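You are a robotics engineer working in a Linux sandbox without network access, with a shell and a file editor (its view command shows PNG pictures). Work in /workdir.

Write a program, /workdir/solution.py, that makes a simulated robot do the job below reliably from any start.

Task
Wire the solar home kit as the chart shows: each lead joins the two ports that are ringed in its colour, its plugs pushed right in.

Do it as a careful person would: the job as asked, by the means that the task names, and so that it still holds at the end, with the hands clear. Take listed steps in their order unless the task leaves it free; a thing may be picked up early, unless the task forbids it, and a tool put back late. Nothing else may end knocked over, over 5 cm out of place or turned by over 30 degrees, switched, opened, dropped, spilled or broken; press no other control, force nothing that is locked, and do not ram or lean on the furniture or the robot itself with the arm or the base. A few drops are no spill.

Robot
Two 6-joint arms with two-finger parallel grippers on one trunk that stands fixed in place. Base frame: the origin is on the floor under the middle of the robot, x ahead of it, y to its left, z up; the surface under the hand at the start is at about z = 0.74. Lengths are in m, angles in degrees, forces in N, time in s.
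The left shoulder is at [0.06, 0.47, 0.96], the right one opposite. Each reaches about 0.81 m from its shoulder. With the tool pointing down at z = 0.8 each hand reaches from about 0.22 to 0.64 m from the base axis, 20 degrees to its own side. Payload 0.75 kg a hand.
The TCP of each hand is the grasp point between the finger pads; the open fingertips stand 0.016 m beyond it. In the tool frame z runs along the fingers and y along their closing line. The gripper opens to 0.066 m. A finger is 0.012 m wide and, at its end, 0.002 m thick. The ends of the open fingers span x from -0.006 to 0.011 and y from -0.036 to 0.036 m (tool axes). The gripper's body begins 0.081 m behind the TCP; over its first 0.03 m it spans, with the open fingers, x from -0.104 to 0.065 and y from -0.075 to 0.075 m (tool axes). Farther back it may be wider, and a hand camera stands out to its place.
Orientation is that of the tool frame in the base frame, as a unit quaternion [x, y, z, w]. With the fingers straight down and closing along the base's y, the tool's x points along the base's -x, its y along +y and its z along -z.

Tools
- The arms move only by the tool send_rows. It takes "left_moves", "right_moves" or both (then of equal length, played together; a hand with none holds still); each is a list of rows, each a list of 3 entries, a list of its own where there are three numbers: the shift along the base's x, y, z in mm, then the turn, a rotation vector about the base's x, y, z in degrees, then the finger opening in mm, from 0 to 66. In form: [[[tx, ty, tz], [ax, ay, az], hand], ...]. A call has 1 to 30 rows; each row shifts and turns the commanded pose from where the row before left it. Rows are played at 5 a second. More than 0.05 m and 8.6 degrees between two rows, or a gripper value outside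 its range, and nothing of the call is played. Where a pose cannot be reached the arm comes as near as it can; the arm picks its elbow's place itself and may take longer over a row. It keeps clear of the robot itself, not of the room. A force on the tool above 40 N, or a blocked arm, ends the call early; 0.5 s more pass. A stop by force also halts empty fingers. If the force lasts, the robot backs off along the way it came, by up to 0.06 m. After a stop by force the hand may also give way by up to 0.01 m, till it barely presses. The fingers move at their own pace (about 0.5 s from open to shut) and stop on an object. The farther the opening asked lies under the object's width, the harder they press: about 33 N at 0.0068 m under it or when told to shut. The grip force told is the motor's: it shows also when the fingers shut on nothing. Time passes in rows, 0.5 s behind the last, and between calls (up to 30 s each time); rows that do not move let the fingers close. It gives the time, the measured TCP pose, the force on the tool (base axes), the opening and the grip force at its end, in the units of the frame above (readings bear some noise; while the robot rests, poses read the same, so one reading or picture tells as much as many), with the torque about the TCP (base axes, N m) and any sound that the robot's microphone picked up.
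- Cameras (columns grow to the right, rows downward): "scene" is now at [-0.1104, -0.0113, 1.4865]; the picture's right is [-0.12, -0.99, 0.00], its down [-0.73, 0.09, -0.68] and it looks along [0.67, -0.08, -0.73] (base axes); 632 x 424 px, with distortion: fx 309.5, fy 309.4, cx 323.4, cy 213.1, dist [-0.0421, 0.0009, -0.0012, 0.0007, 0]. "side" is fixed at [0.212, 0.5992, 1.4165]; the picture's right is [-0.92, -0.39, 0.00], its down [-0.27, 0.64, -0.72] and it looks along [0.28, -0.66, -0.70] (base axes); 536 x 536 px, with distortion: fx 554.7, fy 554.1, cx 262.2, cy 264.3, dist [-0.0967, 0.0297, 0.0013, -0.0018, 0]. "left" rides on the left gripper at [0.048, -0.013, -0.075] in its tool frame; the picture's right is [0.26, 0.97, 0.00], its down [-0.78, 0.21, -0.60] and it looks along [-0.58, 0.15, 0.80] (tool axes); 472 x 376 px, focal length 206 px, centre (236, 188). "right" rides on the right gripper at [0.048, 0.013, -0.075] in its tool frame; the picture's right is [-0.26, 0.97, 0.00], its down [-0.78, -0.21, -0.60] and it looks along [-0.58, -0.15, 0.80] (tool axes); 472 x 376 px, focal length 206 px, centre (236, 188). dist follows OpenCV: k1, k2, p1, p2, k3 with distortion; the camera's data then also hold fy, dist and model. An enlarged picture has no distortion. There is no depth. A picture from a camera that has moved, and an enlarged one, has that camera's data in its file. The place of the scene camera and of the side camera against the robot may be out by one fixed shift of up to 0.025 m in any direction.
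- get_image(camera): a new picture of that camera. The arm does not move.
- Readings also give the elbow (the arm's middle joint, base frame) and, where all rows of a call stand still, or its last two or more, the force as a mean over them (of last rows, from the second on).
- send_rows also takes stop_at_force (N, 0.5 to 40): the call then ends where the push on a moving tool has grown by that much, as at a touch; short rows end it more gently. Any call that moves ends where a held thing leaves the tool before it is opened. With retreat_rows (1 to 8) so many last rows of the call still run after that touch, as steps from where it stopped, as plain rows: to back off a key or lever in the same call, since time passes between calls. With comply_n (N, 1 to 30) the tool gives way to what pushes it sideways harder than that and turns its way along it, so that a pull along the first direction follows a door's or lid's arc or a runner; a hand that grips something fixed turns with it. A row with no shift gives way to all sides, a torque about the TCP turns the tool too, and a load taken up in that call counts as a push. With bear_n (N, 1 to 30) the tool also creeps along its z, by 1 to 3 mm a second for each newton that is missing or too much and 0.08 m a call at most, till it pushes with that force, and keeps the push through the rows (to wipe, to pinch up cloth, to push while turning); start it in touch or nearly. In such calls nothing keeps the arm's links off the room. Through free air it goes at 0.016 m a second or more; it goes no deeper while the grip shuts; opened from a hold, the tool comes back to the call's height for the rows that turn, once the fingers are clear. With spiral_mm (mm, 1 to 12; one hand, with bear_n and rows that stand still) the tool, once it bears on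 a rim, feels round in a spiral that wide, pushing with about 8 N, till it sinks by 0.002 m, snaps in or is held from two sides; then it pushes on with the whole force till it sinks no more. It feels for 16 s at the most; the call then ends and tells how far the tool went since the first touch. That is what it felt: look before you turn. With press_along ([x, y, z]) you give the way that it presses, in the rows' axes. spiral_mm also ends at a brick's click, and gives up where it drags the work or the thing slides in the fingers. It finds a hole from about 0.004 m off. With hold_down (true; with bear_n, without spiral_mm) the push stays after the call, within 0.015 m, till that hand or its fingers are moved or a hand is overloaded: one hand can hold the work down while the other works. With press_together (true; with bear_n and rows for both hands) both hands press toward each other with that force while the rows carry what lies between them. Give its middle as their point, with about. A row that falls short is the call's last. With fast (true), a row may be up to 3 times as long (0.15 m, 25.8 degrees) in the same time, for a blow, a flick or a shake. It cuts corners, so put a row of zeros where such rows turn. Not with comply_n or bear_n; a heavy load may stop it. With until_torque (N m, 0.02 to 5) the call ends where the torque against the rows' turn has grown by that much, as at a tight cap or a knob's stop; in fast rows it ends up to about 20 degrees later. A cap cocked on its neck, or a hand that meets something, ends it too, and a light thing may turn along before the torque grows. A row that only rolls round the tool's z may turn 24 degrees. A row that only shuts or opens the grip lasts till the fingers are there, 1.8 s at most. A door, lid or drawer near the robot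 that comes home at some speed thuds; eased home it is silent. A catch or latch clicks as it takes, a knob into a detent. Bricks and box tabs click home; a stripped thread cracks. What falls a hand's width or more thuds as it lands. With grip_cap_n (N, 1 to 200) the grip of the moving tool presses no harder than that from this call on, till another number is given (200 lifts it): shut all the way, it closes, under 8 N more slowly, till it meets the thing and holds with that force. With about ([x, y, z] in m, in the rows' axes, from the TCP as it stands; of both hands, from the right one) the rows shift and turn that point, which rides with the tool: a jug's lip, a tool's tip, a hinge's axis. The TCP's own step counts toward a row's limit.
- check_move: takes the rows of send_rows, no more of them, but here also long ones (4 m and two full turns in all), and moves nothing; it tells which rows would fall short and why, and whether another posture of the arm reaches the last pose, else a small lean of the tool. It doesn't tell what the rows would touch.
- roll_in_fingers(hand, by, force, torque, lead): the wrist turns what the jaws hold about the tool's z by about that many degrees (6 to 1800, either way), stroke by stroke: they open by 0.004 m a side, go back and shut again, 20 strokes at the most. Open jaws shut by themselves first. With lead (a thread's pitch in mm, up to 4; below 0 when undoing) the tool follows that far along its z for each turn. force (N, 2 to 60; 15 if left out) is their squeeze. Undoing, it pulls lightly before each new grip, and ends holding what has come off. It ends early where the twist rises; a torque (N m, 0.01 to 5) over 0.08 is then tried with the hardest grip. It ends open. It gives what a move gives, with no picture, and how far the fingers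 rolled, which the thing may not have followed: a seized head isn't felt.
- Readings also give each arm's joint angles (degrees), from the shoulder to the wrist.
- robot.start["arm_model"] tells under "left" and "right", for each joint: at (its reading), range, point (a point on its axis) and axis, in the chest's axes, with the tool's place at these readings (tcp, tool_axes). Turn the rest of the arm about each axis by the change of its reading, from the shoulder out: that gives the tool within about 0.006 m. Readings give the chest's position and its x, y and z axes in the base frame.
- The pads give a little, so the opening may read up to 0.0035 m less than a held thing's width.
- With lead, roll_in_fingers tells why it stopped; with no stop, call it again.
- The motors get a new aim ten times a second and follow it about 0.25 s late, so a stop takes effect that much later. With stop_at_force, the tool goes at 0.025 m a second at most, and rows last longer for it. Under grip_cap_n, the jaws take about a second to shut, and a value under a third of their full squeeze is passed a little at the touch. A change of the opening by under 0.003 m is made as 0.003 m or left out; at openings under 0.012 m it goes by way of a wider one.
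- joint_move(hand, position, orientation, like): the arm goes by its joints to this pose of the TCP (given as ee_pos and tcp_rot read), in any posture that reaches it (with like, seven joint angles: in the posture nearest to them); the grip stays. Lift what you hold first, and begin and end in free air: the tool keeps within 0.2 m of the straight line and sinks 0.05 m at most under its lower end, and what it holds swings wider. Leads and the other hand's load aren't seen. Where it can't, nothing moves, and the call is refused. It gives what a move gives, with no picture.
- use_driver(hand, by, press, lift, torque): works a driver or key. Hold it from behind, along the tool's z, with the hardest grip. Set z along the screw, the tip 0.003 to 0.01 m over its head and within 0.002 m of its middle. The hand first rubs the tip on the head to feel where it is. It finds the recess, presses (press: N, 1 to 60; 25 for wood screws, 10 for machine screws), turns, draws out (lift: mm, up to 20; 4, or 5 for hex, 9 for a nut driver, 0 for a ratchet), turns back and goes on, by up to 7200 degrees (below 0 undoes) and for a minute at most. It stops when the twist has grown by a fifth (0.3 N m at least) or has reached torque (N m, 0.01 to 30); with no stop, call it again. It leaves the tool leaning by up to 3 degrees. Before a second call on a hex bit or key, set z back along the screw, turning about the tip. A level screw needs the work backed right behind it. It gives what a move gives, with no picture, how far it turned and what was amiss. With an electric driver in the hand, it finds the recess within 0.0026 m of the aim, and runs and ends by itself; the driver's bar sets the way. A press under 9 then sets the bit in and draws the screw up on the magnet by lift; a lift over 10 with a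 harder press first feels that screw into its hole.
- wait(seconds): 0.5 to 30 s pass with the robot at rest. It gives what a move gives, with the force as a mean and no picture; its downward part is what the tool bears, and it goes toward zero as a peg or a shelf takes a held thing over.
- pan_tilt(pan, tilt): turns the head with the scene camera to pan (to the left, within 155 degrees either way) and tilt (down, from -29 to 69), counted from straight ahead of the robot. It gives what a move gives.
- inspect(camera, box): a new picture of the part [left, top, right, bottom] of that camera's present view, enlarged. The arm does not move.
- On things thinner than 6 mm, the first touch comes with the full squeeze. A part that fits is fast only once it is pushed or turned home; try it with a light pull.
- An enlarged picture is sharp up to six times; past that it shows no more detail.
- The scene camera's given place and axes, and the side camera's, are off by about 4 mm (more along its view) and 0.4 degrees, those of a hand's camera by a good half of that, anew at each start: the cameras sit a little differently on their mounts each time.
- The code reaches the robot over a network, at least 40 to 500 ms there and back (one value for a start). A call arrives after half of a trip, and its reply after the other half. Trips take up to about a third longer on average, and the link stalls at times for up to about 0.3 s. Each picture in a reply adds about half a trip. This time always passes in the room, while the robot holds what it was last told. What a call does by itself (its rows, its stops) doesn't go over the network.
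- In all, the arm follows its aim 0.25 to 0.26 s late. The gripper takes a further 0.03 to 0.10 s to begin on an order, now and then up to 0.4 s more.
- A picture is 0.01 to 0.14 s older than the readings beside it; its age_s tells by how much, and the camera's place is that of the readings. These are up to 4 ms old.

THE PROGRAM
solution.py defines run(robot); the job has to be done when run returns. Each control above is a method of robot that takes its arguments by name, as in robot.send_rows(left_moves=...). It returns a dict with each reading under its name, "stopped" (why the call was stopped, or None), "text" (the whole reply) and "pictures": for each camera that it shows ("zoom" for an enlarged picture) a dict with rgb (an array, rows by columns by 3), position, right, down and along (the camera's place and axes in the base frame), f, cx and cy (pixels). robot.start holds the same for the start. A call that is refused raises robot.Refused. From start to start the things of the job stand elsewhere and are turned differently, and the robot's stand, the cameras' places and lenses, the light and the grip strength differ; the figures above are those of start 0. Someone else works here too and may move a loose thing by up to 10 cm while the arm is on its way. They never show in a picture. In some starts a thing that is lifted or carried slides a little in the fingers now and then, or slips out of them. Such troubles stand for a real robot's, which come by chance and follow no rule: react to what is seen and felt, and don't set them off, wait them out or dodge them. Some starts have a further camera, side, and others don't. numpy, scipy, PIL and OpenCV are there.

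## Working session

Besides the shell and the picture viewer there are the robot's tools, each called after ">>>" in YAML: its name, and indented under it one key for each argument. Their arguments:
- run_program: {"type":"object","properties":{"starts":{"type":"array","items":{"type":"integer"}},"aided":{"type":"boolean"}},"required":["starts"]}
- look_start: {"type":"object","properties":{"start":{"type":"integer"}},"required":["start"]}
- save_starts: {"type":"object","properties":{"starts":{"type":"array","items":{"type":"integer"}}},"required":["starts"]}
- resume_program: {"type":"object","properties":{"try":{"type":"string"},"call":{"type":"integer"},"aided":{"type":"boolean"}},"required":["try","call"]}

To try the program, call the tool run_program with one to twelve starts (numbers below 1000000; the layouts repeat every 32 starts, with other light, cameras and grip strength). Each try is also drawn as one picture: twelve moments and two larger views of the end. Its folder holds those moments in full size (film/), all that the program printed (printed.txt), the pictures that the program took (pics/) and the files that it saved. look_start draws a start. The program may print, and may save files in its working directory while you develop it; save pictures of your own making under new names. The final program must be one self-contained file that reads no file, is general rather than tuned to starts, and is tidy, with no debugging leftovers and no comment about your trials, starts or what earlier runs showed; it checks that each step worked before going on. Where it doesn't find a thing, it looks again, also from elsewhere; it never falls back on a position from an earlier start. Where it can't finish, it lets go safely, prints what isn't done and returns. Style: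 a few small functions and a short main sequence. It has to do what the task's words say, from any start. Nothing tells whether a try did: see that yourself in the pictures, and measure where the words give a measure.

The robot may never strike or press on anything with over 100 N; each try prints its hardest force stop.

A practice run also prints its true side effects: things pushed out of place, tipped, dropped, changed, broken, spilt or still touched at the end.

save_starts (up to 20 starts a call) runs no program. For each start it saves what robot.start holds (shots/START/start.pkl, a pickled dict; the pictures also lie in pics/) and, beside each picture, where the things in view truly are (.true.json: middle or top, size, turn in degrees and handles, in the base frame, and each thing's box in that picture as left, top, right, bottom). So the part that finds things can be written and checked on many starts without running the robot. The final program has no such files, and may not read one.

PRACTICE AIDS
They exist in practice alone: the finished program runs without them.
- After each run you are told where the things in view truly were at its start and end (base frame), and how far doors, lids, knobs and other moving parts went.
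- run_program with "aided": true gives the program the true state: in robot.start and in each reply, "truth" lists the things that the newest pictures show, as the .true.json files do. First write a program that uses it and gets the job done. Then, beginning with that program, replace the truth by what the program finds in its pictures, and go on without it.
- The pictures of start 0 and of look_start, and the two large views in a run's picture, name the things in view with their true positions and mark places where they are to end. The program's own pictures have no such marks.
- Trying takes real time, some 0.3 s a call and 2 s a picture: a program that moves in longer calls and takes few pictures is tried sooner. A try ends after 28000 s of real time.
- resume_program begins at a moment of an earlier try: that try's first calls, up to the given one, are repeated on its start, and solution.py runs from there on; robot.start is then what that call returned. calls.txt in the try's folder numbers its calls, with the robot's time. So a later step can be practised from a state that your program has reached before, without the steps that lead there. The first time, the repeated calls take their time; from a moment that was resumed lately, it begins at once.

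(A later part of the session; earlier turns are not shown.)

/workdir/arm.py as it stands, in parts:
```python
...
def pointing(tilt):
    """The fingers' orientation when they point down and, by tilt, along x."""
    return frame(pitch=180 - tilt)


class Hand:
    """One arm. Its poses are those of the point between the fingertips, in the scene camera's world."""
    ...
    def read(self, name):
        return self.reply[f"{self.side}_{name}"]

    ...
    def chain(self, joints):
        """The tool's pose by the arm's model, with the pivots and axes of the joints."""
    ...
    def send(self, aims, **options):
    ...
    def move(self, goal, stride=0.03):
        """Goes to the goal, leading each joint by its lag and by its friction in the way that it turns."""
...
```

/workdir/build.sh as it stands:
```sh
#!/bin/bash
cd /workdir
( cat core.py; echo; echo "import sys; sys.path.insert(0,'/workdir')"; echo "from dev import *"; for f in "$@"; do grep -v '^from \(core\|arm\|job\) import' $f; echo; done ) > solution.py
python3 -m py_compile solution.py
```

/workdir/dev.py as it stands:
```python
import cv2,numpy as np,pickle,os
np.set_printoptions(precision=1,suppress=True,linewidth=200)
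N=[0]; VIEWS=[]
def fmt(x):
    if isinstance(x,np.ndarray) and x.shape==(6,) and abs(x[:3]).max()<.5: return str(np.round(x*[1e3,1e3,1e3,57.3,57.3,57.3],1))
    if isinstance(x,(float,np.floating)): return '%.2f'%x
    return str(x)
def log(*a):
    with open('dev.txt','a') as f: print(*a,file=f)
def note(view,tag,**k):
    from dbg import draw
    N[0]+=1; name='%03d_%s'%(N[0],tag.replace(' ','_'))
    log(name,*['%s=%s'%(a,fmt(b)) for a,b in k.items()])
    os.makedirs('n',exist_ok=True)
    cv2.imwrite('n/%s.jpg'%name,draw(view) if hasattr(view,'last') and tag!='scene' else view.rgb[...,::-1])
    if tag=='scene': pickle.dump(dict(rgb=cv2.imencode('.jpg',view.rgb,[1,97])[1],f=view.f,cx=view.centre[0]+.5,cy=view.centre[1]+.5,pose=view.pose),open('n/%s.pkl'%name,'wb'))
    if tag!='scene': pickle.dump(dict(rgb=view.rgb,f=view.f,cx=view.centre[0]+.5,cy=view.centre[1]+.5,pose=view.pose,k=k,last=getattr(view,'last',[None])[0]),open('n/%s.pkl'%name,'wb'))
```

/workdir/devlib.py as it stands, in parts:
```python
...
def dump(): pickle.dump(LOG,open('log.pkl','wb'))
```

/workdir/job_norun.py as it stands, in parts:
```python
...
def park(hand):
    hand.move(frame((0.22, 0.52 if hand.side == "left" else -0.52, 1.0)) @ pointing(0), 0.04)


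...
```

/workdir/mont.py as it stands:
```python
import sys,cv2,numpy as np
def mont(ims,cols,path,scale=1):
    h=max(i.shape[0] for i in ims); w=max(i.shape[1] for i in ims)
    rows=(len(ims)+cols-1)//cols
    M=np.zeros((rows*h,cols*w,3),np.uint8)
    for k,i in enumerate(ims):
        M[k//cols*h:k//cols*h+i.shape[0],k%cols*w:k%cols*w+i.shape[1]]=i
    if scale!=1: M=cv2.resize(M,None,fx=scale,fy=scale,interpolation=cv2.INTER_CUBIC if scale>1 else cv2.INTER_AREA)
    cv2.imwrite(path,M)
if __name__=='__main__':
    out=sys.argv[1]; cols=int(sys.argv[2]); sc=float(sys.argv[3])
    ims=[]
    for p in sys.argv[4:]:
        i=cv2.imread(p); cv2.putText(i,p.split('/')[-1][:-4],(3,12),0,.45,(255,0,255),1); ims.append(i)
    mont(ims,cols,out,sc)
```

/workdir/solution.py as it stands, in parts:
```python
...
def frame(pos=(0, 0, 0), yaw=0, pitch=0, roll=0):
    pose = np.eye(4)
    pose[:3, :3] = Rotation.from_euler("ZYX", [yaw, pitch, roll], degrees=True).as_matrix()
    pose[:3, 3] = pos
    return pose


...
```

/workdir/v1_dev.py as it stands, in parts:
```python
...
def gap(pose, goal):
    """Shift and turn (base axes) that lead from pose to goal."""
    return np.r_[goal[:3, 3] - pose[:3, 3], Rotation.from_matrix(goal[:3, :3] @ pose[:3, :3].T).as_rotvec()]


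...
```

View /workdir/v/a.png

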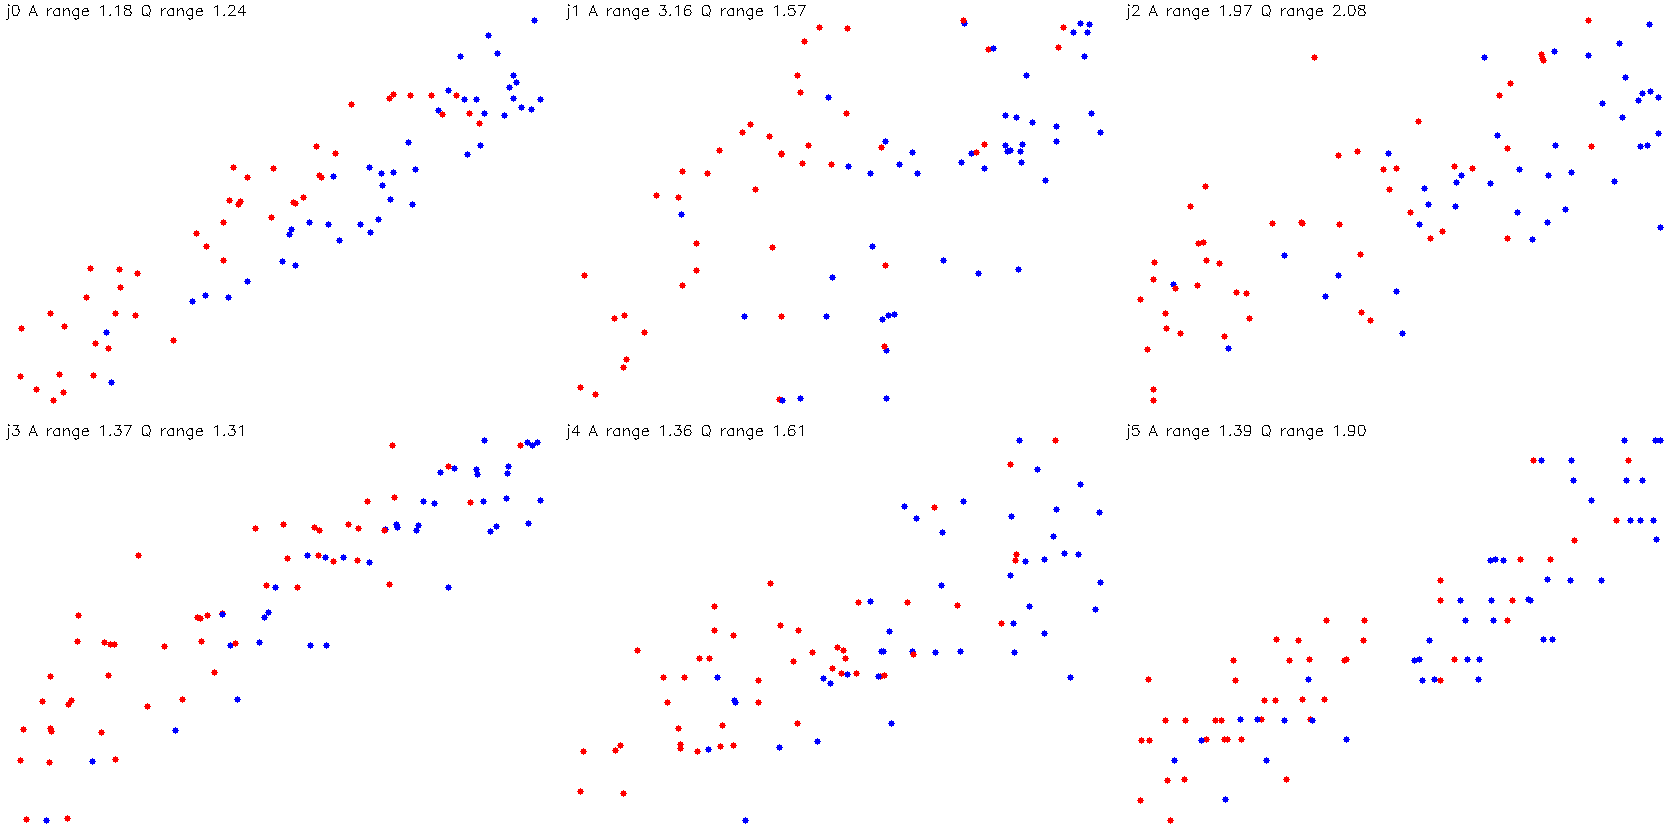

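```bash
cd /workdir && cat runs/017_start0/printed.txt | cut -c1-400; sed -n 20,26p runs/017_start0/calls.txt | cut -c1-400; cat > t11.py <<'E'
import pickle,numpy as np,cv2,types
from arm import *
np.set_printoptions(precision=2,suppress=True,linewidth=200)
A,Q,F,tag=pickle.load(open('id2.pkl','rb')); tag=np.array(tag)
h=Hand(types.SimpleNamespace(start=pickle.load(open('shots/0/start.pkl','rb'))),'left')
G=np.array([gap(h.chain(a)[0],h.chain(q)[0])*[1e3,1e3,1e3,57.3,57.3,57.3] for a,q in zip(A,F)])
D=np.array([gap(h.chain(a)[0],h.chain(b)[0])*[1e3,1e3,1e3,57.3,57.3,57.3] for a,b in zip(A[:-1],A[1:])])
M=np.array([gap(h.chain(a)[0],h.chain(b)[0])*[1e3,1e3,1e3,57.3,57.3,57.3] for a,b in zip(F[:-1],F[1:])])
for i in range(1,60): print(tag[i],D[i-1],M[i-1],F[i]-F[i-1])
E
python3 t11.py
```

```text
time_s: 212.8
left_ee_pos: [0.4379, 0.053, 0.8273]
left_tcp_rot: [-0.005, 0.985, -0.002, 0.173]
left_contact_force: [3.0, -3.3, -1.2]
left_moment: [0.12, 0.15, 0.1]
left_opening: 0.066
left_grasp_force: 0.0
left_joint angles: [53.3, 42.5, 0.0, 72.2, -19.4, 54.5, 63.7]
left_elbow: [0.2071, 0.272, 1.141]
right_ee_pos: [0.2198, -0.5191, 1.0171]
right_tcp_rot: [0.002, 1.0, 0.014, -0.008]
right_contact_force: [-0.5, -0.3, -0.1]
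right_moment: [0.01, -0.03, -0.01]
right_opening: 0.066
right_grasp_force: 0.0
right_joint angles: [-18.6, -35.8, 0.0, 129.9, 1.2, 87.3, -18.5]
right_elbow: [-0.0609, -0.429, 1.2378]
left joints allow a turn about the tool's z of: [240.0, -110.0]
chest position: [0.0001, -0.0, 0.96]
chest axes: [[1.0, 0.0, 0.0], [0.0, 1.0, 0.0], [0.0, 0.0, 1.0]]
head pan, tilt: [-6.7, 47.3]
{'position': array([0.4, 0. , 0.9]), 'right': array([-0.2,  1. , -0.1]), 'down': array([0.5, 0.2, 0.8]), 'along': array([ 0.8,  0.2, -0.6]), 'f': 206.2, 'cx': 236.0, 'cy': 188.0, 'age_s': 0.021}
20 24.4 s send_rows
21 25.4 s send_rows
22 26.4 s send_rows
23 27.4 s send_rows
24 28.4 s send_rows
25 29.3 s send_rows
26 30.3 s send_rows
ramp [-0.4  -0.29 -0.53  0.01  0.07  0.04] [ 0.35 -0.37 -0.24 -0.12 -0.05  0.07] [-0.01  0.06 -0.04 -0.01 -0.12  0.1 ]
ramp [-0.4  -0.29 -0.53  0.01  0.07  0.04] [ 0.33 -0.37  0.07 -0.17 -0.08  0.06] [-0.02 -0.01  0.02 -0.   -0.18  0.1 ]
ramp [-0.41 -0.28 -0.53  0.01  0.07  0.04] [-0.01  0.01 -0.09 -0.06  0.    0.19] [-0.    0.01  0.    0.   -0.    0.2 ]
ramp [-0.41 -0.28 -0.53  0.01  0.07  0.04] [-1.11 -0.1  -0.87  0.08  0.08 -0.  ] [ 0.1   0.03  0.11  0.   -0.    0.1 ]
ramp [-0.41 -0.28 -0.53  0.01  0.07  0.04] [-0.92  0.19 -0.82  0.19  0.12  0.07] [ 0.08  0.08 -0.01 -0.01  0.2   0.1 ]
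ramp [-0.41 -0.28 -0.53  0.01  0.07  0.04] [ 0.06 -0.06 -0.07 -0.01 -0.01 -0.  ] [-0.    0.02 -0.01 -0.   -0.02 -0.  ]
ramp [-0.41 -0.28 -0.53  0.01  0.07  0.04] [-0.32 -0.32 -0.35  0.02  0.03 -0.03] [ 0.04  0.06 -0.04  0.02  0.02  0.  ]
ramp [-0.41 -0.28 -0.53  0.01  0.07  0.04] [-1.19 -0.95 -0.21 -0.23  0.2   0.23] [ 0.08  0.01 -0.03  0.29  0.01  0.2 ]
ramp [-0.41 -0.28 -0.53  0.02  0.07  0.04] [-0.1   0.01 -0.18  0.02  0.01 -0.01] [ 0.01  0.01  0.01  0.   -0.   -0.  ]
ramp [-0.41 -0.28 -0.53  0.02  0.07  0.04] [ 0.04 -0.15 -0.11 -0.05 -0.02 -0.02] [-0.    0.    0.02  0.   -0.08  0.  ]
ramp [-0.41 -0.28 -0.53  0.02  0.07  0.04] [-0.1   0.01 -0.18  0.02  0.01 -0.01] [ 0.01  0.01  0.01  0.   -0.   -0.  ]
ramp [-0.41 -0.28 -0.53  0.02  0.07  0.04] [-0.74 -0.48 -2.07  0.02  0.08  0.07] [ 0.08  0.22 -0.   -0.   -0.11  0.2 ]
ramp [-0.41 -0.28 -0.53  0.02  0.07  0.04] [-0.88 -0.13 -1.77  0.19  0.12 -0.07] [ 0.09  0.2  -0.04 -0.01  0.07 -0.  ]
ramp [-0.41 -0.28 -0.53  0.02  0.07  0.04] [-0.54 -0.45 -0.09 -0.04  0.02  0.03] [ 0.07  0.01  0.    0.02 -0.01  0.1 ]
ramp [-0.41 -0.28 -0.53  0.02  0.07  0.04] [-0.74 -0.47 -0.3   0.01  0.02  0.01] [ 0.09  0.03 -0.   -0.    0.02  0.1 ]
ramp [-0.42 -0.28 -0.53  0.02  0.07  0.04] [ 0.05 -0.15 -0.07 -0.    0.    0.  ] [ 0.    0.04 -0.05  0.01  0.02  0.  ]
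ramp [-0.42 -0.28 -0.53  0.02  0.07  0.04] [-0.86 -0.17 -1.06 -0.16  0.26  0.5 ] [ 0.01  0.11 -0.04  0.27  0.07  0.4 ]
ramp [-0.42 -0.27 -0.53  0.02  0.07  0.04] [ 0.52 -0.94  0.24  0.2   0.06  0.13] [ 0.05  0.33 -0.7   0.01  0.59 -0.  ]
ramp [-0.42 -0.27 -0.52  0.02  0.07  0.04] [ 0.01 -0.1  -0.18  0.01  0.   -0.01] [ 0.01  0.04 -0.03 -0.   -0.   -0.  ]
ramp [-0.42 -0.27 -0.52  0.02  0.07  0.04] [-1.16 -1.15  0.09 -0.01  0.01 -0.14] [ 0.16  0.01 -0.05  0.02  0.03  0.  ]
ramp [-0.42 -0.27 -0.52  0.02  0.07  0.04] [-0.36 -0.22 -0.26 -0.    0.01  0.04] [ 0.05  0.03  0.01 -0.01 -0.    0.1 ]
ramp [-0.42 -0.27 -0.52  0.02  0.07  0.04] [-0.11 -0.07 -0.62  0.03  0.03 -0.02] [ 0.01  0.08 -0.02  0.   -0.01 -0.  ]
ramp [-0.42 -0.27 -0.52  0.02  0.07  0.04] [-0.02 -0.07 -0.08 -0.   -0.   -0.01] [ 0.    0.01 -0.01  0.   -0.01 -0.  ]
ramp [-0.42 -0.27 -0.52  0.02  0.07  0.04] [-1.08 -0.03 -1.11  0.15  0.11  0.03] [0.1  0.1  0.01 0.   0.11 0.1 ]
ramp [-0.42 -0.27 -0.52  0.02  0.07  0.04] [-0.55 -0.09 -0.65 -0.12  0.24  0.15] [-0.03  0.04  0.01  0.29 -0.01 -0.  ]
ramp [-0.42 -0.27 -0.52  0.02  0.07  0.04] [ 0.02 -0.11 -0.09  0.   -0.   -0.01] [ 0.01  0.03 -0.03 -0.    0.    0.  ]
ramp [-0.42 -0.27 -0.52  0.02  0.07  0.04] [-0.59 -0.36 -1.07  0.09  0.06 -0.07] [ 0.07  0.14 -0.06 -0.    0.02  0.  ]
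ramp [-0.42 -0.27 -0.52  0.02  0.07  0.04] [-0.37  0.15 -0.76  0.3   0.16  0.19] [ 0.05  0.24 -0.34  0.01  0.49  0.1 ]
ramp [-0.42 -0.27 -0.52  0.02  0.07  0.04] [-0.47 -0.48 -0.85  0.04  0.03 -0.07] [ 0.07  0.12 -0.06 -0.   -0.01 -0.  ]
ramp [-0.43 -0.27 -0.52  0.02  0.07  0.04] [-0.6  -0.51 -0.2  -0.14  0.2   0.03] [-0.    0.02 -0.04  0.29 -0.   -0.1 ]
ramp [ 0.43  0.27  0.52 -0.02 -0.07 -0.04] [-0.04 -0.09  0.01 -0.07  0.06  0.06] [-0.02 -0.   -0.01  0.09 -0.01 -0.  ]
ramp [ 0.42  0.27  0.52 -0.02 -0.07 -0.04] [-0.01  0.01 -0.09  0.    0.   -0.  ] [-0.    0.01  0.    0.   -0.   -0.  ]
ramp [ 0.42  0.27  0.52 -0.02 -0.07 -0.04] [ 0.07 -0.35 -0.25 -0.04 -0.03 -0.13] [ 0.01  0.03 -0.    0.   -0.11 -0.1 ]
ramp [ 0.42  0.27  0.52 -0.02 -0.07 -0.04] [ 0.12 -0.14 -0.11 -0.06 -0.03 -0.02] [-0.01  0.    0.02 -0.   -0.09  0.  ]
ramp [ 0.42  0.27  0.52 -0.02 -0.07 -0.04] [ 0.    0.09 -0.1   0.01  0.01  0.01] [-0.01  0.01  0.01 -0.    0.    0.  ]
ramp [ 0.42  0.27  0.52 -0.02 -0.07 -0.04] [ 0.35  0.32 -0.   -0.01  0.01  0.06] [-0.05 -0.    0.    0.01 -0.    0.  ]
ramp [ 0.42  0.27  0.52 -0.02 -0.07 -0.04] [ 0.26  0.1   0.1   0.02 -0.02 -0.07] [-0.03 -0.   -0.01 -0.01 -0.01 -0.1 ]
ramp [ 0.42  0.27  0.52 -0.02 -0.07 -0.04] [ 1.09  0.28 -0.51 -0.06 -0.37  0.02] [-0.02 -0.    0.2  -0.41 -0.4   0.3 ]
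ramp [ 0.42  0.27  0.52 -0.02 -0.07 -0.04] [-0.08  0.17 -0.2   0.03  0.02  0.01] [-0.    0.01  0.02  0.    0.01  0.  ]
ramp [ 0.42  0.27  0.52 -0.02 -0.07 -0.04] [0. 0. 0. 0. 0. 0.] [0. 0. 0. 0. 0. 0.]
ramp [ 0.42  0.27  0.52 -0.02 -0.07 -0.04] [-0.06  0.16 -0.01  0.04  0.   -0.1 ] [-0.   -0.03  0.06 -0.01 -0.02 -0.1 ]
ramp [ 0.42  0.27  0.52 -0.02 -0.07 -0.04] [ 0.55  0.76 -0.21  0.04  0.03  0.1 ] [-0.09  0.01  0.03  0.01  0.02  0.  ]
ramp [ 0.42  0.27  0.53 -0.02 -0.07 -0.04] [ 0.12  0.66 -0.86  0.1  -0.13 -0.26] [-0.01 -0.04  0.29 -0.2  -0.29 -0.1 ]
ramp [ 0.42  0.28  0.53 -0.02 -0.07 -0.04] [ 0.44  0.5  -0.1   0.07  0.02 -0.11] [-0.07  0.    0.01  0.01  0.   -0.2 ]
ramp [ 0.42  0.28  0.53 -0.02 -0.07 -0.04] [0.02 0.07 0.08 0.   0.   0.01] [-0.   -0.01  0.01 -0.    0.01  0.  ]
ramp [ 0.41  0.28  0.53 -0.02 -0.07 -0.04] [-0.29  0.86 -0.51  0.1   0.07  0.02] [-0.03 -0.05  0.19 -0.01 -0.03 -0.  ]
ramp [ 0.41  0.28  0.53 -0.02 -0.07 -0.04] [ 0.18  0.09  0.09  0.03 -0.01 -0.08] [-0.02 -0.01 -0.01 -0.01 -0.   -0.1 ]
ramp [ 0.41  0.28  0.53 -0.02 -0.07 -0.04] [ 1.6   1.28  0.27  0.04 -0.02  0.02] [-0.21 -0.02 -0.01 -0.    0.   -0.2 ]
ramp [ 0.41  0.28  0.53 -0.02 -0.07 -0.04] [ 0.35  0.24  0.09  0.01  0.   -0.04] [-0.05 -0.01 -0.    0.01 -0.   -0.1 ]
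ramp [ 0.41  0.28  0.53 -0.02 -0.07 -0.04] [ 0.9  -0.07  0.35 -0.02 -0.35  0.04] [ 0.03 -0.02  0.04 -0.39 -0.17  0.3 ]
ramp [ 0.41  0.28  0.53 -0.02 -0.07 -0.04] [-0.73  1.02 -1.13  0.12  0.11 -0.02] [-0.01 -0.05  0.31  0.   -0.11 -0.  ]
ramp [ 0.41  0.28  0.53 -0.02 -0.07 -0.04] [ 0.02 -0.02  0.17 -0.01 -0.01  0.  ] [ 0.   -0.02 -0.   -0.    0.01  0.  ]
ramp [ 0.41  0.28  0.53 -0.01 -0.07 -0.04] [ 0.11 -0.02  0.27 -0.02 -0.02  0.01] [-0.01 -0.02 -0.01 -0.    0.    0.  ]
ramp [ 0.41  0.28  0.53 -0.01 -0.07 -0.04] [ 0.49  0.48 -0.39  0.1  -0.16 -0.32] [-0.03 -0.03  0.19 -0.21 -0.23 -0.2 ]
ramp [ 0.41  0.28  0.53 -0.01 -0.07 -0.04] [ 0.02 -0.02  0.17  0.02 -0.01 -0.09] [ 0.   -0.02 -0.   -0.    0.01 -0.1 ]
ramp [ 0.41  0.28  0.53 -0.01 -0.07 -0.04] [ 0.76  0.9   0.58  0.06 -0.   -0.06] [-0.12 -0.09  0.05  0.    0.04 -0.2 ]
ramp [ 0.41  0.28  0.53 -0.01 -0.07 -0.04] [ 0.91  0.53  0.64 -0.09 -0.04  0.11] [-0.11 -0.08  0.02  0.01 -0.04 -0.  ]
ramp [ 0.41  0.28  0.53 -0.01 -0.07 -0.04] [ 0.07  0.03  0.28 -0.02 -0.01  0.01] [-0.01 -0.04  0.02  0.   -0.01 -0.  ]
ramp [ 0.4   0.29  0.53 -0.01 -0.07 -0.04] [ 0.3   0.24  0.26  0.09 -0.01 -0.25] [-0.04 -0.03  0.   -0.01  0.01 -0.3 ]
```

```bash
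cd /workdir && cat > t12.py <<'E'
import pickle,numpy as np,cv2,types
from arm import *
np.set_printoptions(precision=2,suppress=True,linewidth=200)
A,Q,F,tag=pickle.load(open('id2.pkl','rb')); tag=np.array(tag)
start,D=pickle.load(open('runs/017_start0/id.pkl','rb'))
h=Hand(types.SimpleNamespace(start=start),'left')
T=[]
for d in D:
    pose,piv,ax=h.chain(d[2]); J=np.c_[np.cross(ax,pose[:3,3]-piv),ax]; T.append(J@d[5])
T=np.array(T); E=A-F
m=tag=='rand'
aim=F.copy()
for j in range(6):
    X=np.c_[np.ones(m.sum()),E[m,j]]; c=np.linalg.lstsq(X,T[m,j],rcond=None)[0]
    print(j,c,c[1]*57.3,np.corrcoef(E[m,j],T[m,j])[0,1],(T[m,j]-X@c).std(),T[m,j].std())
for i in range(1,45): print(A[i]-A[0],F[i]-A[0],T[i])
E
python3 t12.py
```

```text
0 [ 0.06 -0.78] -44.63567000958537 -0.26169938727267955 0.3873505717358168 0.40133740738406676
1 [ 0.31 -0.86] -49.127262209865876 -0.6961891975316395 0.6413077408637105 0.8933625230214393
2 [-2.32 -1.51] -86.56227679995713 -0.4854531606067791 1.0969845640317992 1.2547539687554259
3 [ 0.02 -0.13] -7.342952404577513 -0.18570918374079487 0.1255169878117893 0.1277390400656252
4 [ 0.15 -0.38] -21.802406036498915 -0.11193938094121744 0.8662490438927157 0.8717278208901871
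5 [ 0.01 -0.02] -1.2815270097200477 -0.13807897587418805 0.03542018013154603 0.03576274352264705
[ 0.04  0.08 -0.06  0.05  0.05  0.05] [-0.07 -0.51  1.02  0.07 -0.44 -0.49] [-0.59  0.21  1.77  0.    1.43 -0.04]
[ 0.08  0.16 -0.12  0.1   0.1   0.1 ] [-0.09 -0.52  1.04  0.07 -0.61 -0.39] [ 0.02 -0.24  0.38  0.04  0.46  0.  ]
[ 0.12  0.24 -0.18  0.15  0.15  0.15] [-0.09 -0.51  1.04  0.07 -0.62 -0.19] [-0.09 -0.99 -0.52 -0.07  0.08  0.04]
[ 0.16  0.32 -0.24  0.2   0.2   0.2 ] [ 0.01 -0.48  1.15  0.07 -0.62 -0.09] [-0.33  0.49  1.8   0.03  1.1  -0.09]
[ 0.2   0.4  -0.3   0.25  0.25  0.25] [ 0.09 -0.4   1.14  0.07 -0.42  0.01] [-0.38 -0.06  1.25 -0.02  0.97 -0.  ]
[ 0.24  0.48 -0.36  0.3   0.3   0.3 ] [ 0.08 -0.38  1.13  0.06 -0.44  0.01] [-0.58 -0.3   1.3  -0.02  1.1   0.  ]
[ 0.28  0.56 -0.42  0.35  0.35  0.35] [ 0.13 -0.33  1.08  0.08 -0.42  0.01] [-0.49  0.05  1.23 -0.05  0.95 -0.03]
[ 0.32  0.64 -0.48  0.4   0.4   0.4 ] [ 0.2  -0.31  1.05  0.37 -0.41  0.21] [ 0.21  0.06  0.85  0.09  0.67 -0.01]
[ 0.36  0.72 -0.54  0.45  0.45  0.45] [ 0.21 -0.3   1.06  0.37 -0.41  0.21] [-0.6  -0.49  0.47 -0.19  0.62 -0.04]
[ 0.4  0.8 -0.6  0.5  0.5  0.5] [ 0.21 -0.3   1.08  0.38 -0.49  0.21] [-0.25 -0.23  0.73 -0.09  0.77 -0.06]
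[ 0.44  0.88 -0.66  0.55  0.55  0.55] [ 0.22 -0.28  1.09  0.38 -0.49  0.21] [-0.36 -0.32  0.44 -0.15  0.58 -0.06]
[ 0.48  0.96 -0.72  0.6   0.6   0.6 ] [ 0.3  -0.06  1.09  0.38 -0.6   0.41] [-0.04 -0.11  1.26  0.09  0.89 -0.03]
[ 0.52  1.04 -0.78  0.65  0.65  0.65] [ 0.39  0.14  1.05  0.37 -0.53  0.41] [-0.24  0.25  1.88  0.12  1.26 -0.  ]
[ 0.56  1.12 -0.84  0.7   0.7   0.7 ] [ 0.46  0.15  1.05  0.39 -0.54  0.51] [-0.31  0.32  1.32  0.02  0.82 -0.03]
[ 0.6   1.2  -0.9   0.75  0.75  0.75] [ 0.55  0.18  1.05  0.38 -0.51  0.61] [-0.55  0.55  1.83  0.04  1.14 -0.01]
[ 0.64  1.28 -0.96  0.8   0.8   0.8 ] [ 0.55  0.22  0.99  0.39 -0.49  0.61] [-0.25  0.04  1.46  0.06  1.02 -0.03]
[ 0.68  1.36 -1.02  0.85  0.85  0.85] [ 0.56  0.32  0.95  0.66 -0.42  1.01] [-0.58  0.9   2.46  0.03  1.48 -0.06]
[ 0.72  1.44 -1.08  0.9   0.9   0.9 ] [0.61 0.65 0.25 0.68 0.17 1.01] [-0.55  0.39  1.82 -0.02  1.22 -0.04]
[ 0.76  1.52 -1.14  0.95  0.95  0.95] [0.62 0.69 0.22 0.67 0.17 1.01] [-0.26 -0.54  0.66 -0.04  0.7  -0.02]
[ 0.8  1.6 -1.2  1.   1.   1. ] [0.78 0.7  0.17 0.7  0.2  1.01] [-0.22 -0.3   0.83  0.02  0.73  0.01]
[ 0.84  1.68 -1.26  1.05  1.05  1.05] [0.83 0.73 0.18 0.68 0.2  1.11] [-0.07 -0.2   0.17 -0.03  0.23 -0.02]
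[ 0.88  1.76 -1.32  1.1   1.1   1.1 ] [0.84 0.8  0.16 0.68 0.19 1.11] [-0.36  0.28  1.3   0.05  0.93  0.03]
[ 0.92  1.84 -1.38  1.15  1.15  1.15] [0.84 0.82 0.15 0.68 0.18 1.11] [ 0.16 -0.27  1.01  0.13  0.92  0.01]
[ 0.96  1.92 -1.44  1.2   1.2   1.2 ] [0.94 0.92 0.16 0.68 0.29 1.21] [-0.16  0.24  1.67  0.12  1.12 -0.01]
[ 1.    2.   -1.5   1.25  1.25  1.25] [0.91 0.95 0.17 0.98 0.28 1.21] [-0.09  0.1   1.7   0.14  1.3   0.  ]
[ 1.04  2.08 -1.56  1.3   1.3   1.3 ] [0.92 0.98 0.14 0.97 0.28 1.21] [-0.45 -0.28  1.1  -0.07  1.01 -0.04]
[ 1.08  2.16 -1.62  1.35  1.35  1.35] [0.99 1.12 0.08 0.97 0.31 1.21] [-0.01 -0.49  1.31  0.06  1.26 -0.03]
[ 1.12  2.24 -1.68  1.4   1.4   1.4 ] [ 1.04  1.36 -0.26  0.98  0.79  1.31] [-0.09  0.46  2.03  0.13  1.31 -0.06]
[ 1.16  2.32 -1.74  1.45  1.45  1.45] [ 1.11  1.48 -0.32  0.98  0.78  1.31] [-0.26  0.04  1.63  0.01  1.23 -0.07]
[ 1.2  2.4 -1.8  1.5  1.5  1.5] [ 1.11  1.5  -0.36  1.27  0.78  1.21] [-0.24  0.11  1.49 -0.    1.16 -0.04]
[ 1.16  2.32 -1.74  1.45  1.45  1.45] [ 1.09  1.5  -0.37  1.36  0.77  1.21] [ 0.09  0.04  1.13  0.08  0.86 -0.  ]
[ 1.12  2.24 -1.68  1.4   1.4   1.4 ] [ 1.09  1.51 -0.37  1.36  0.77  1.21] [-0.05 -0.03  0.49 -0.05  0.4  -0.03]
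[ 1.08  2.16 -1.62  1.35  1.35  1.35] [ 1.09  1.54 -0.37  1.37  0.66  1.11] [-0.07 -0.49 -0.18 -0.08  0.16 -0.02]
[ 1.04  2.08 -1.56  1.3   1.3   1.3 ] [ 1.09  1.55 -0.36  1.37  0.57  1.11] [ 0.48 -0.83 -0.65  0.04 -0.12 -0.02]
[ 1.    2.   -1.5   1.25  1.25  1.25] [ 1.08  1.55 -0.35  1.37  0.57  1.11] [ 0.24 -0.44 -0.67 -0.04 -0.3  -0.04]
[ 0.96  1.92 -1.44  1.2   1.2   1.2 ] [ 1.03  1.55 -0.35  1.38  0.57  1.11] [-0.42  0.17  0.55 -0.08  0.35  0.  ]
[ 0.92  1.84 -1.38  1.15  1.15  1.15] [ 1.    1.55 -0.36  1.37  0.57  1.01] [-0.07 -0.06  0.44 -0.03  0.3  -0.05]
[ 0.88  1.76 -1.32  1.1   1.1   1.1 ] [ 0.98  1.54 -0.16  0.97  0.17  1.31] [-0.34 -0.62 -1.65 -0.19 -0.92  0.05]
[ 0.84  1.68 -1.26  1.05  1.05  1.05] [ 0.98  1.55 -0.14  0.97  0.18  1.31] [ 0.51 -0.46 -1.58  0.05 -0.97  0.04]
[ 0.8  1.6 -1.2  1.   1.   1. ] [ 0.98  1.55 -0.14  0.97  0.18  1.31] [ 0.24  0.34 -0.49  0.06 -0.5   0.03]
[ 0.76  1.52 -1.14  0.95  0.95  0.95] [ 0.98  1.52 -0.08  0.96  0.16  1.21] [ 0.27  0.84 -0.05  0.14 -0.43  0.04]
[ 0.72  1.44 -1.08  0.9   0.9   0.9 ] [ 0.89  1.53 -0.05  0.97  0.17  1.21] [ 0.07 -0.02 -0.95 -0.02 -0.73  0.05]
[ 0.68  1.36 -1.02  0.85  0.85  0.85] [ 0.87  1.49  0.24  0.76 -0.11  1.11] [ 0.4  -0.4  -1.86 -0.04 -1.22  0.03]
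[ 0.64  1.28 -0.96  0.8   0.8   0.8 ] [ 0.81  1.49  0.25  0.77 -0.11  0.91] [ 0.55 -0.71 -1.82 -0.02 -1.07  0.04]
```

```bash
cd /workdir && cat > exp.py <<'E'
def run(robot):
    h=Hand(robot,'left'); park(Hand(robot,'right')); h.move(frame((.44,.05,.82))@pointing(20)); D=[]; rng=np.random.default_rng(0)
    def rec(tag):
        D.append((tag,h.aim.copy(),h.joints,np.array(h.read('ee_pos')),np.array(h.read('tcp_rot')),np.r_[h.read('contact_force'),h.read('moment')]))
    rec('0'); a0=h.aim.copy()
    for tag,s,r in (('ry',[0,0,0],[0,.1,0]),('rx',[0,0,0],[.1,0,0]),('ty',[0,.25,0],[0,0,0])):
        for sg in (1,-1):
            for k in range(24):
                h.reply=robot.send_rows(left_moves=[[[sg*x for x in s],[sg*x for x in r],66]]); rec(tag)
    for tag,w in (('plain',0),('roll1',1),('roll3',3)):
        rng=np.random.default_rng(0)
        for k in range(50):
            a=a0+rng.uniform(-1,1,6)*[.6,1.6,1,.7,.7,.7]
            h.send([a,a+[0,0,0,0,0,w],a,a]); rec(tag)
    pickle.dump((robot.start,D),open('id.pkl','wb'))
E
./build.sh arm.py job_norun.py exp.py; head -3 job_norun.py; grep -c "^def run" solution.py
```

```text
from core import *
from arm import *

1
```

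>>> run_program:
  starts: [0]

```text
start 0: the program ran to its end; ended at 326 s after 296 calls; force stops 0; side effects: none; picture: runs/018_start0/film.png
truly, at the start (base frame, m): yellow test lead middle [0.37, 0.114, 0.743]; yellow plug middle [0.358, 0.284, 0.746], turned 4.0 degrees; yellow plug middle [0.382, -0.056, 0.746], turned -176.0 degrees; red test lead middle [0.289, 0.067, 0.743]; red plug middle [0.287, 0.237, 0.746], turned 0.0 degrees; red plug middle [0.289, -0.104, 0.746], turned -180.0 degrees; blue test lead middle [0.396, 0.022, 0.743]; blue plug middle [0.404, 0.193, 0.746], turned -3.0 degrees; blue plug middle [0.387, -0.148, 0.746], turned 177.0 degrees; green test lead middle [0.347, -0.092, 0.743]; green plug middle [0.346, 0.079, 0.746], turned 0.0 degrees; green plug middle [0.347, -0.263, 0.746], turned -180.0 degrees; white test lead middle [0.451, 0.032, 0.743]; white plug middle [0.45, 0.202, 0.746], turned 0.0 degrees; white plug middle [0.451, -0.139, 0.746], turned -180.0 degrees; wiring chart middle [0.667, -0.051, 0.904], turned -94.0 degrees
truly, at the end (base frame, m): yellow test lead middle [0.37, 0.114, 0.743]; yellow plug middle [0.358, 0.284, 0.746], turned 4.0 degrees; yellow plug middle [0.382, -0.056, 0.746], turned -176.0 degrees; red test lead middle [0.289, 0.067, 0.743]; red plug middle [0.287, 0.237, 0.746], turned 0.0 degrees; red plug middle [0.289, -0.104, 0.746], turned -180.0 degrees; blue test lead middle [0.396, 0.022, 0.743]; blue plug middle [0.404, 0.193, 0.746], turned -3.0 degrees; blue plug middle [0.387, -0.148, 0.746], turned 177.0 degrees; green test lead middle [0.347, -0.092, 0.743]; green plug middle [0.346, 0.079, 0.746], turned 0.0 degrees; green plug middle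 [0.347, -0.263, 0.746], turned -180.0 degrees; white test lead middle [0.451, 0.032, 0.743]; white plug middle [0.45, 0.202, 0.746], turned 0.0 degrees; white plug middle [0.451, -0.139, 0.746], turned -180.0 degrees; wiring chart middle [0.667, -0.051, 0.904], turned -94.0 degrees
```

```bash
cd /workdir && cat > t13.py <<'E'
import pickle,numpy as np,cv2,types
from arm import *
np.set_printoptions(precision=2,suppress=True,linewidth=200)
start,D=pickle.load(open('runs/018_start0/id.pkl','rb'))
h=Hand(types.SimpleNamespace(start=start),'left')
tag=np.array([d[0] for d in D]); A=np.array([d[1] for d in D]); Q=np.array([d[2] for d in D]); P=np.array([d[3] for d in D])*1e3
ims=[]
for t in ('ry','rx','ty'):
    m=np.where(tag==t)[0]; im=np.full((500,560,3),255,np.uint8)
    for j,c in enumerate([(0,0,0),(0,0,255),(0,160,0),(255,0,0),(255,0,255),(0,160,200)]):
        q=Q[m,j]-Q[m[0]-1,j]; cv2.polylines(im,[np.c_[np.arange(48)*11+10,250-q*45].astype(np.int32)],False,c,2)
    cv2.putText(im,t,(5,15),0,.5,(0,0,0)); ims.append(im)
    print(t,'pos',(P[m]-P[m[0]-1])[::3].T)
from mont import mont
mont(ims,3,'v/a.png')
for t in ('plain','roll1','roll3'):
    m=np.where(tag==t)[0][1:]
    E=(A-Q)[m]; R=E.copy()
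    for j in range(6):
        best=min((np.std(Q[m,j]-np.clip(Q[m-1,j],A[m,j]-c-p,A[m,j]-c+p)),p,c) for p in np.arange(0,1.2,.04) for c in E[:,j].mean()+np.arange(-.2,.2,.04))
        print('%.2f(p %.2f c %.2f)'%best,end='  ')
    print(t)
E
python3 t13.py
```

```text
ry pos [[ 0.5  0.8 -1.1 -2.3 -2.3 -3.1 -2.5 -2.3 -2.3 -1.9 -1.1 -0.2  0.4  0.  -0.2 -1.2]
 [-0.3 -0.4 -0.2 -0.4 -0.3  0.2  0.  -0.2 -0.3 -1.1 -0.8  0.3  1.   0.9 -0.1  1.7]
 [ 0.2  0.  -2.  -2.5 -2.6 -3.  -1.5 -1.3  1.1  0.8  0.7 -0.2 -2.3 -2.5 -1.9 -5.8]]
rx pos [[ 0.  -0.1  0.2  0.3  0.9  0.9  0.9  1.3  0.   0.1  1.1  0.7 -0.3 -0.8 -0.5 -0.4]
 [ 0.   1.   0.1  0.2 -0.1 -0.3 -1.1 -0.9 -1.3 -2.1 -2.2 -1.3 -1.3 -1.3 -0.8 -1.1]
 [ 0.2  0.3  2.3  2.9  4.9  5.4  5.7  5.6  5.8  5.7  4.9  3.4  1.2 -0.7 -1.3 -1. ]]
ty pos [[-0.1 -0.1  0.  -0.1 -0.5 -0.3 -0.3 -0.5 -0.7 -0.8 -0.6 -0.3  0.   0.2  0.4  0.8]
 [ 0.1  0.7  1.2  1.6  2.9  3.1  3.5  3.9  4.6  4.3  4.3  4.4  4.   4.   3.3  3. ]
 [ 0.1  0.  -0.2 -0.3 -1.7 -1.3 -1.5 -1.6 -2.1 -1.6 -1.1 -0.8  0.   0.4  1.8  2.4]]
0.10(p 0.12 c 0.03)  0.13(p 1.00 c 0.19)  0.29(p 0.32 c -1.59)  0.14(p 0.16 c 0.23)  0.22(p 0.12 c 1.14)  0.20(p 0.12 c -0.31)  plain
0.07(p 0.08 c -0.11)  0.05(p 0.84 c 0.07)  0.18(p 0.24 c -1.64)  0.10(p 0.08 c 0.20)  0.13(p 0.12 c 0.84)  0.22(p 0.04 c -0.25)  roll1
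0.07(p 0.08 c -0.19)  0.05(p 0.88 c 0.07)  0.19(p 0.20 c -1.39)  0.14(p 0.04 c 0.18)  0.15(p 0.08 c 1.03)  0.25(p 0.00 c -0.67)  roll3
```

View /workdir/v/a.png

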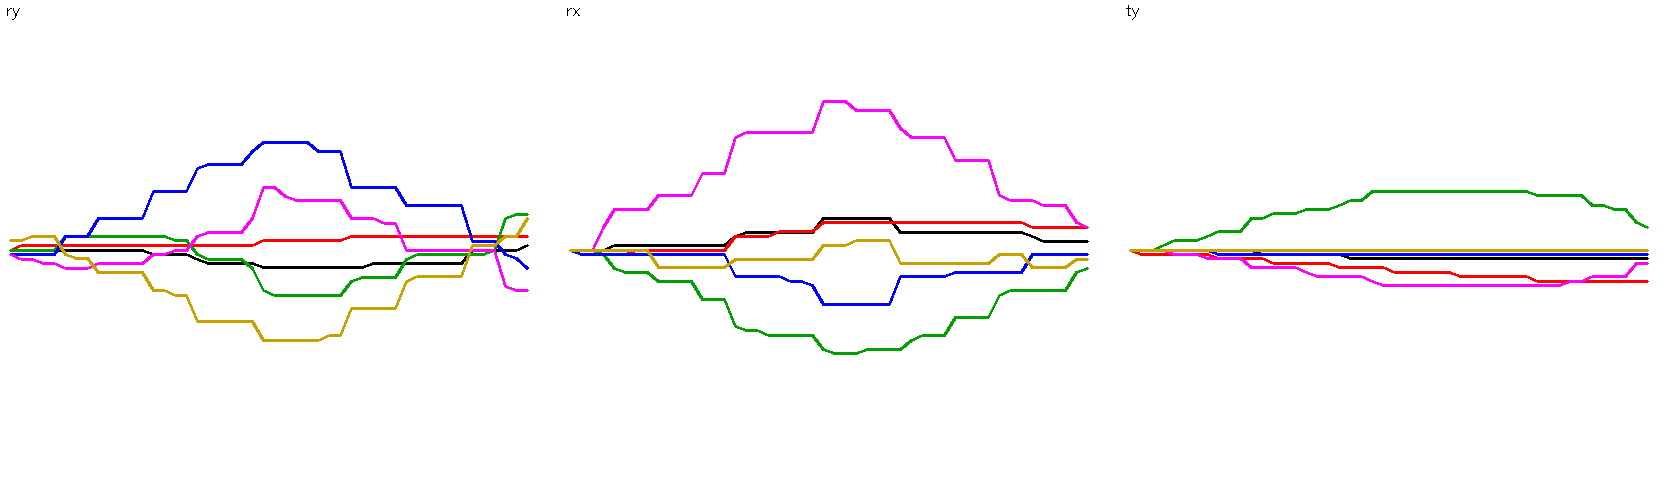

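```bash
cd /workdir && cat >> t13.py <<'E'
print()
PL=np.array([.1,.88,.28,.1,.12,.05])
for t in ('plain','roll1','roll3'):
    m=np.where(tag==t)[0][1:]
    c=np.median((A-Q)[m],0); 
    pred=np.clip(Q[m-1],A[m]-c-PL,A[m]-c+PL); R=Q[m]-pred; R-=R.mean(0)
    G=np.array([gap(h.chain(p)[0],h.chain(p+r)[0])*[1e3,1e3,1e3,57.3,57.3,57.3] for p,r in zip(pred,R)])
    print(t,'cart std',G.std(0),'auto',np.array([np.corrcoef(R[1:,j],R[:-1,j])[0,1] for j in range(6)]))
    print(np.corrcoef(R.T)[[0,2,3]])
    dA=A[m]-A[m-1]; X=np.c_[dA,np.ones(len(m))]; co=np.linalg.lstsq(X,R,rcond=None)[0]; print('after regress',(R-X@co).std(0),R.std(0))
    if t=='roll3': print(R[:25].T)
E
python3 t13.py | tail -32
```

```text
 [ 0.2  0.  -2.  -2.5 -2.6 -3.  -1.5 -1.3  1.1  0.8  0.7 -0.2 -2.3 -2.5 -1.9 -5.8]]
rx pos [[ 0.  -0.1  0.2  0.3  0.9  0.9  0.9  1.3  0.   0.1  1.1  0.7 -0.3 -0.8 -0.5 -0.4]
 [ 0.   1.   0.1  0.2 -0.1 -0.3 -1.1 -0.9 -1.3 -2.1 -2.2 -1.3 -1.3 -1.3 -0.8 -1.1]
 [ 0.2  0.3  2.3  2.9  4.9  5.4  5.7  5.6  5.8  5.7  4.9  3.4  1.2 -0.7 -1.3 -1. ]]
ty pos [[-0.1 -0.1  0.  -0.1 -0.5 -0.3 -0.3 -0.5 -0.7 -0.8 -0.6 -0.3  0.   0.2  0.4  0.8]
 [ 0.1  0.7  1.2  1.6  2.9  3.1  3.5  3.9  4.6  4.3  4.3  4.4  4.   4.   3.3  3. ]
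 [ 0.1  0.  -0.2 -0.3 -1.7 -1.3 -1.5 -1.6 -2.1 -1.6 -1.1 -0.8  0.   0.4  1.8  2.4]]
0.10(p 0.12 c 0.03)  0.13(p 1.00 c 0.19)  0.29(p 0.32 c -1.59)  0.14(p 0.16 c 0.23)  0.22(p 0.12 c 1.14)  0.20(p 0.12 c -0.31)  plain
0.07(p 0.08 c -0.11)  0.05(p 0.84 c 0.07)  0.18(p 0.24 c -1.64)  0.10(p 0.08 c 0.20)  0.13(p 0.12 c 0.84)  0.22(p 0.04 c -0.25)  roll1
0.07(p 0.08 c -0.19)  0.05(p 0.88 c 0.07)  0.19(p 0.20 c -1.39)  0.14(p 0.04 c 0.18)  0.15(p 0.08 c 1.03)  0.25(p 0.00 c -0.67)  roll3

plain cart std [0.9  1.05 1.51 0.18 0.17 0.15] auto [ 0.33  0.2   0.38  0.18 -0.01  0.2 ]
[[ 1.    0.02 -0.08 -0.44  0.12  0.44]
 [-0.08 -0.52  1.   -0.18 -0.71  0.34]
 [-0.44  0.15 -0.18  1.    0.24 -0.62]]
after regress [0.1  0.15 0.29 0.14 0.22 0.19] [0.1  0.16 0.3  0.16 0.23 0.2 ]
roll1 cart std [0.79 0.69 1.21 0.14 0.11 0.19] auto [ 0.22  0.17  0.23 -0.07  0.04  0.19]
[[ 1.    0.11  0.22 -0.2   0.02  0.35]
 [ 0.22 -0.26  1.   -0.29 -0.63  0.4 ]
 [-0.2  -0.1  -0.29  1.    0.28 -0.46]]
after regress [0.07 0.1  0.18 0.1  0.13 0.21] [0.07 0.11 0.19 0.11 0.13 0.23]
roll3 cart std [0.66 0.98 1.21 0.18 0.14 0.19] auto [-0.13  0.1   0.03 -0.21  0.08 -0.06]
[[ 1.   -0.14 -0.09 -0.45  0.06  0.38]
 [-0.09 -0.2   1.   -0.29 -0.5   0.27]
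 [-0.45  0.13 -0.29  1.    0.2  -0.67]]
after regress [0.06 0.08 0.18 0.12 0.14 0.21] [0.08 0.09 0.2  0.14 0.15 0.25]
[[-0.03 -0.03 -0.06  0.06 -0.03  0.02 -0.01 -0.1  -0.   -0.08 -0.01 -0.03 -0.04 -0.1   0.09  0.02  0.14 -0.15  0.09 -0.11  0.24  0.03 -0.01  0.01 -0.01]
 [ 0.23  0.2  -0.07 -0.07 -0.07  0.02  0.02 -0.07  0.12 -0.03  0.15 -0.07 -0.07 -0.07 -0.07  0.03 -0.07 -0.07 -0.07  0.03 -0.02 -0.07 -0.07  0.05  0.04]
 [-0.04 -0.22 -0.17  0.45 -0.09  0.08 -0.1   0.27 -0.32 -0.1   0.21  0.44  0.03  0.18  0.15  0.26 -0.25  0.02  0.09 -0.02  0.24 -0.02  0.34  0.2  -0.27]
 [ 0.18  0.05 -0.18  0.02 -0.02  0.09 -0.05  0.16  0.28  0.18 -0.26 -0.1  -0.1  -0.01 -0.2   0.04 -0.16  0.25 -0.1   0.31 -0.21  0.31 -0.1  -0.16  0.1 ]
 [ 0.11  0.11  0.01 -0.29  0.01  0.01 -0.07  0.16 -0.27 -0.03 -0.09 -0.18  0.15 -0.21  0.02 -0.12  0.11  0.18  0.01 -0.11 -0.03 -0.06 -0.2  -0.23 -0.19]
 [-0.18 -0.44  0.41  0.01 -0.21 -0.13  0.15 -0.36 -0.25 -0.22  0.22  0.03  0.12  0.1   0.38 -0.01  0.22 -0.2   0.23 -0.52  0.24 -0.16  0.42  0.46 -0.06]]
```

```bash
cd /workdir && cat >> t13.py <<'E'
print('----')
RR=[]
for t in ('plain','roll1','roll3'):
    m=np.where(tag==t)[0][1:]
    c=np.median((A-Q)[m],0); 
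    pred=np.clip(Q[m-1],A[m]-c-PL,A[m]-c+PL); R=Q[m]-pred; R-=R.mean(0); RR.append(R)
for a,b in ((0,1),(0,2),(1,2)): print(np.array([np.corrcoef(RR[a][:,j],RR[b][:,j])[0,1] for j in range(6)]))
E
python3 t13.py | tail -4
```

```text
----
[0.36 0.3  0.05 0.04 0.21 0.06]
[0.15 0.55 0.13 0.06 0.21 0.16]
[ 0.2   0.61  0.04  0.18 -0.18  0.19]
```

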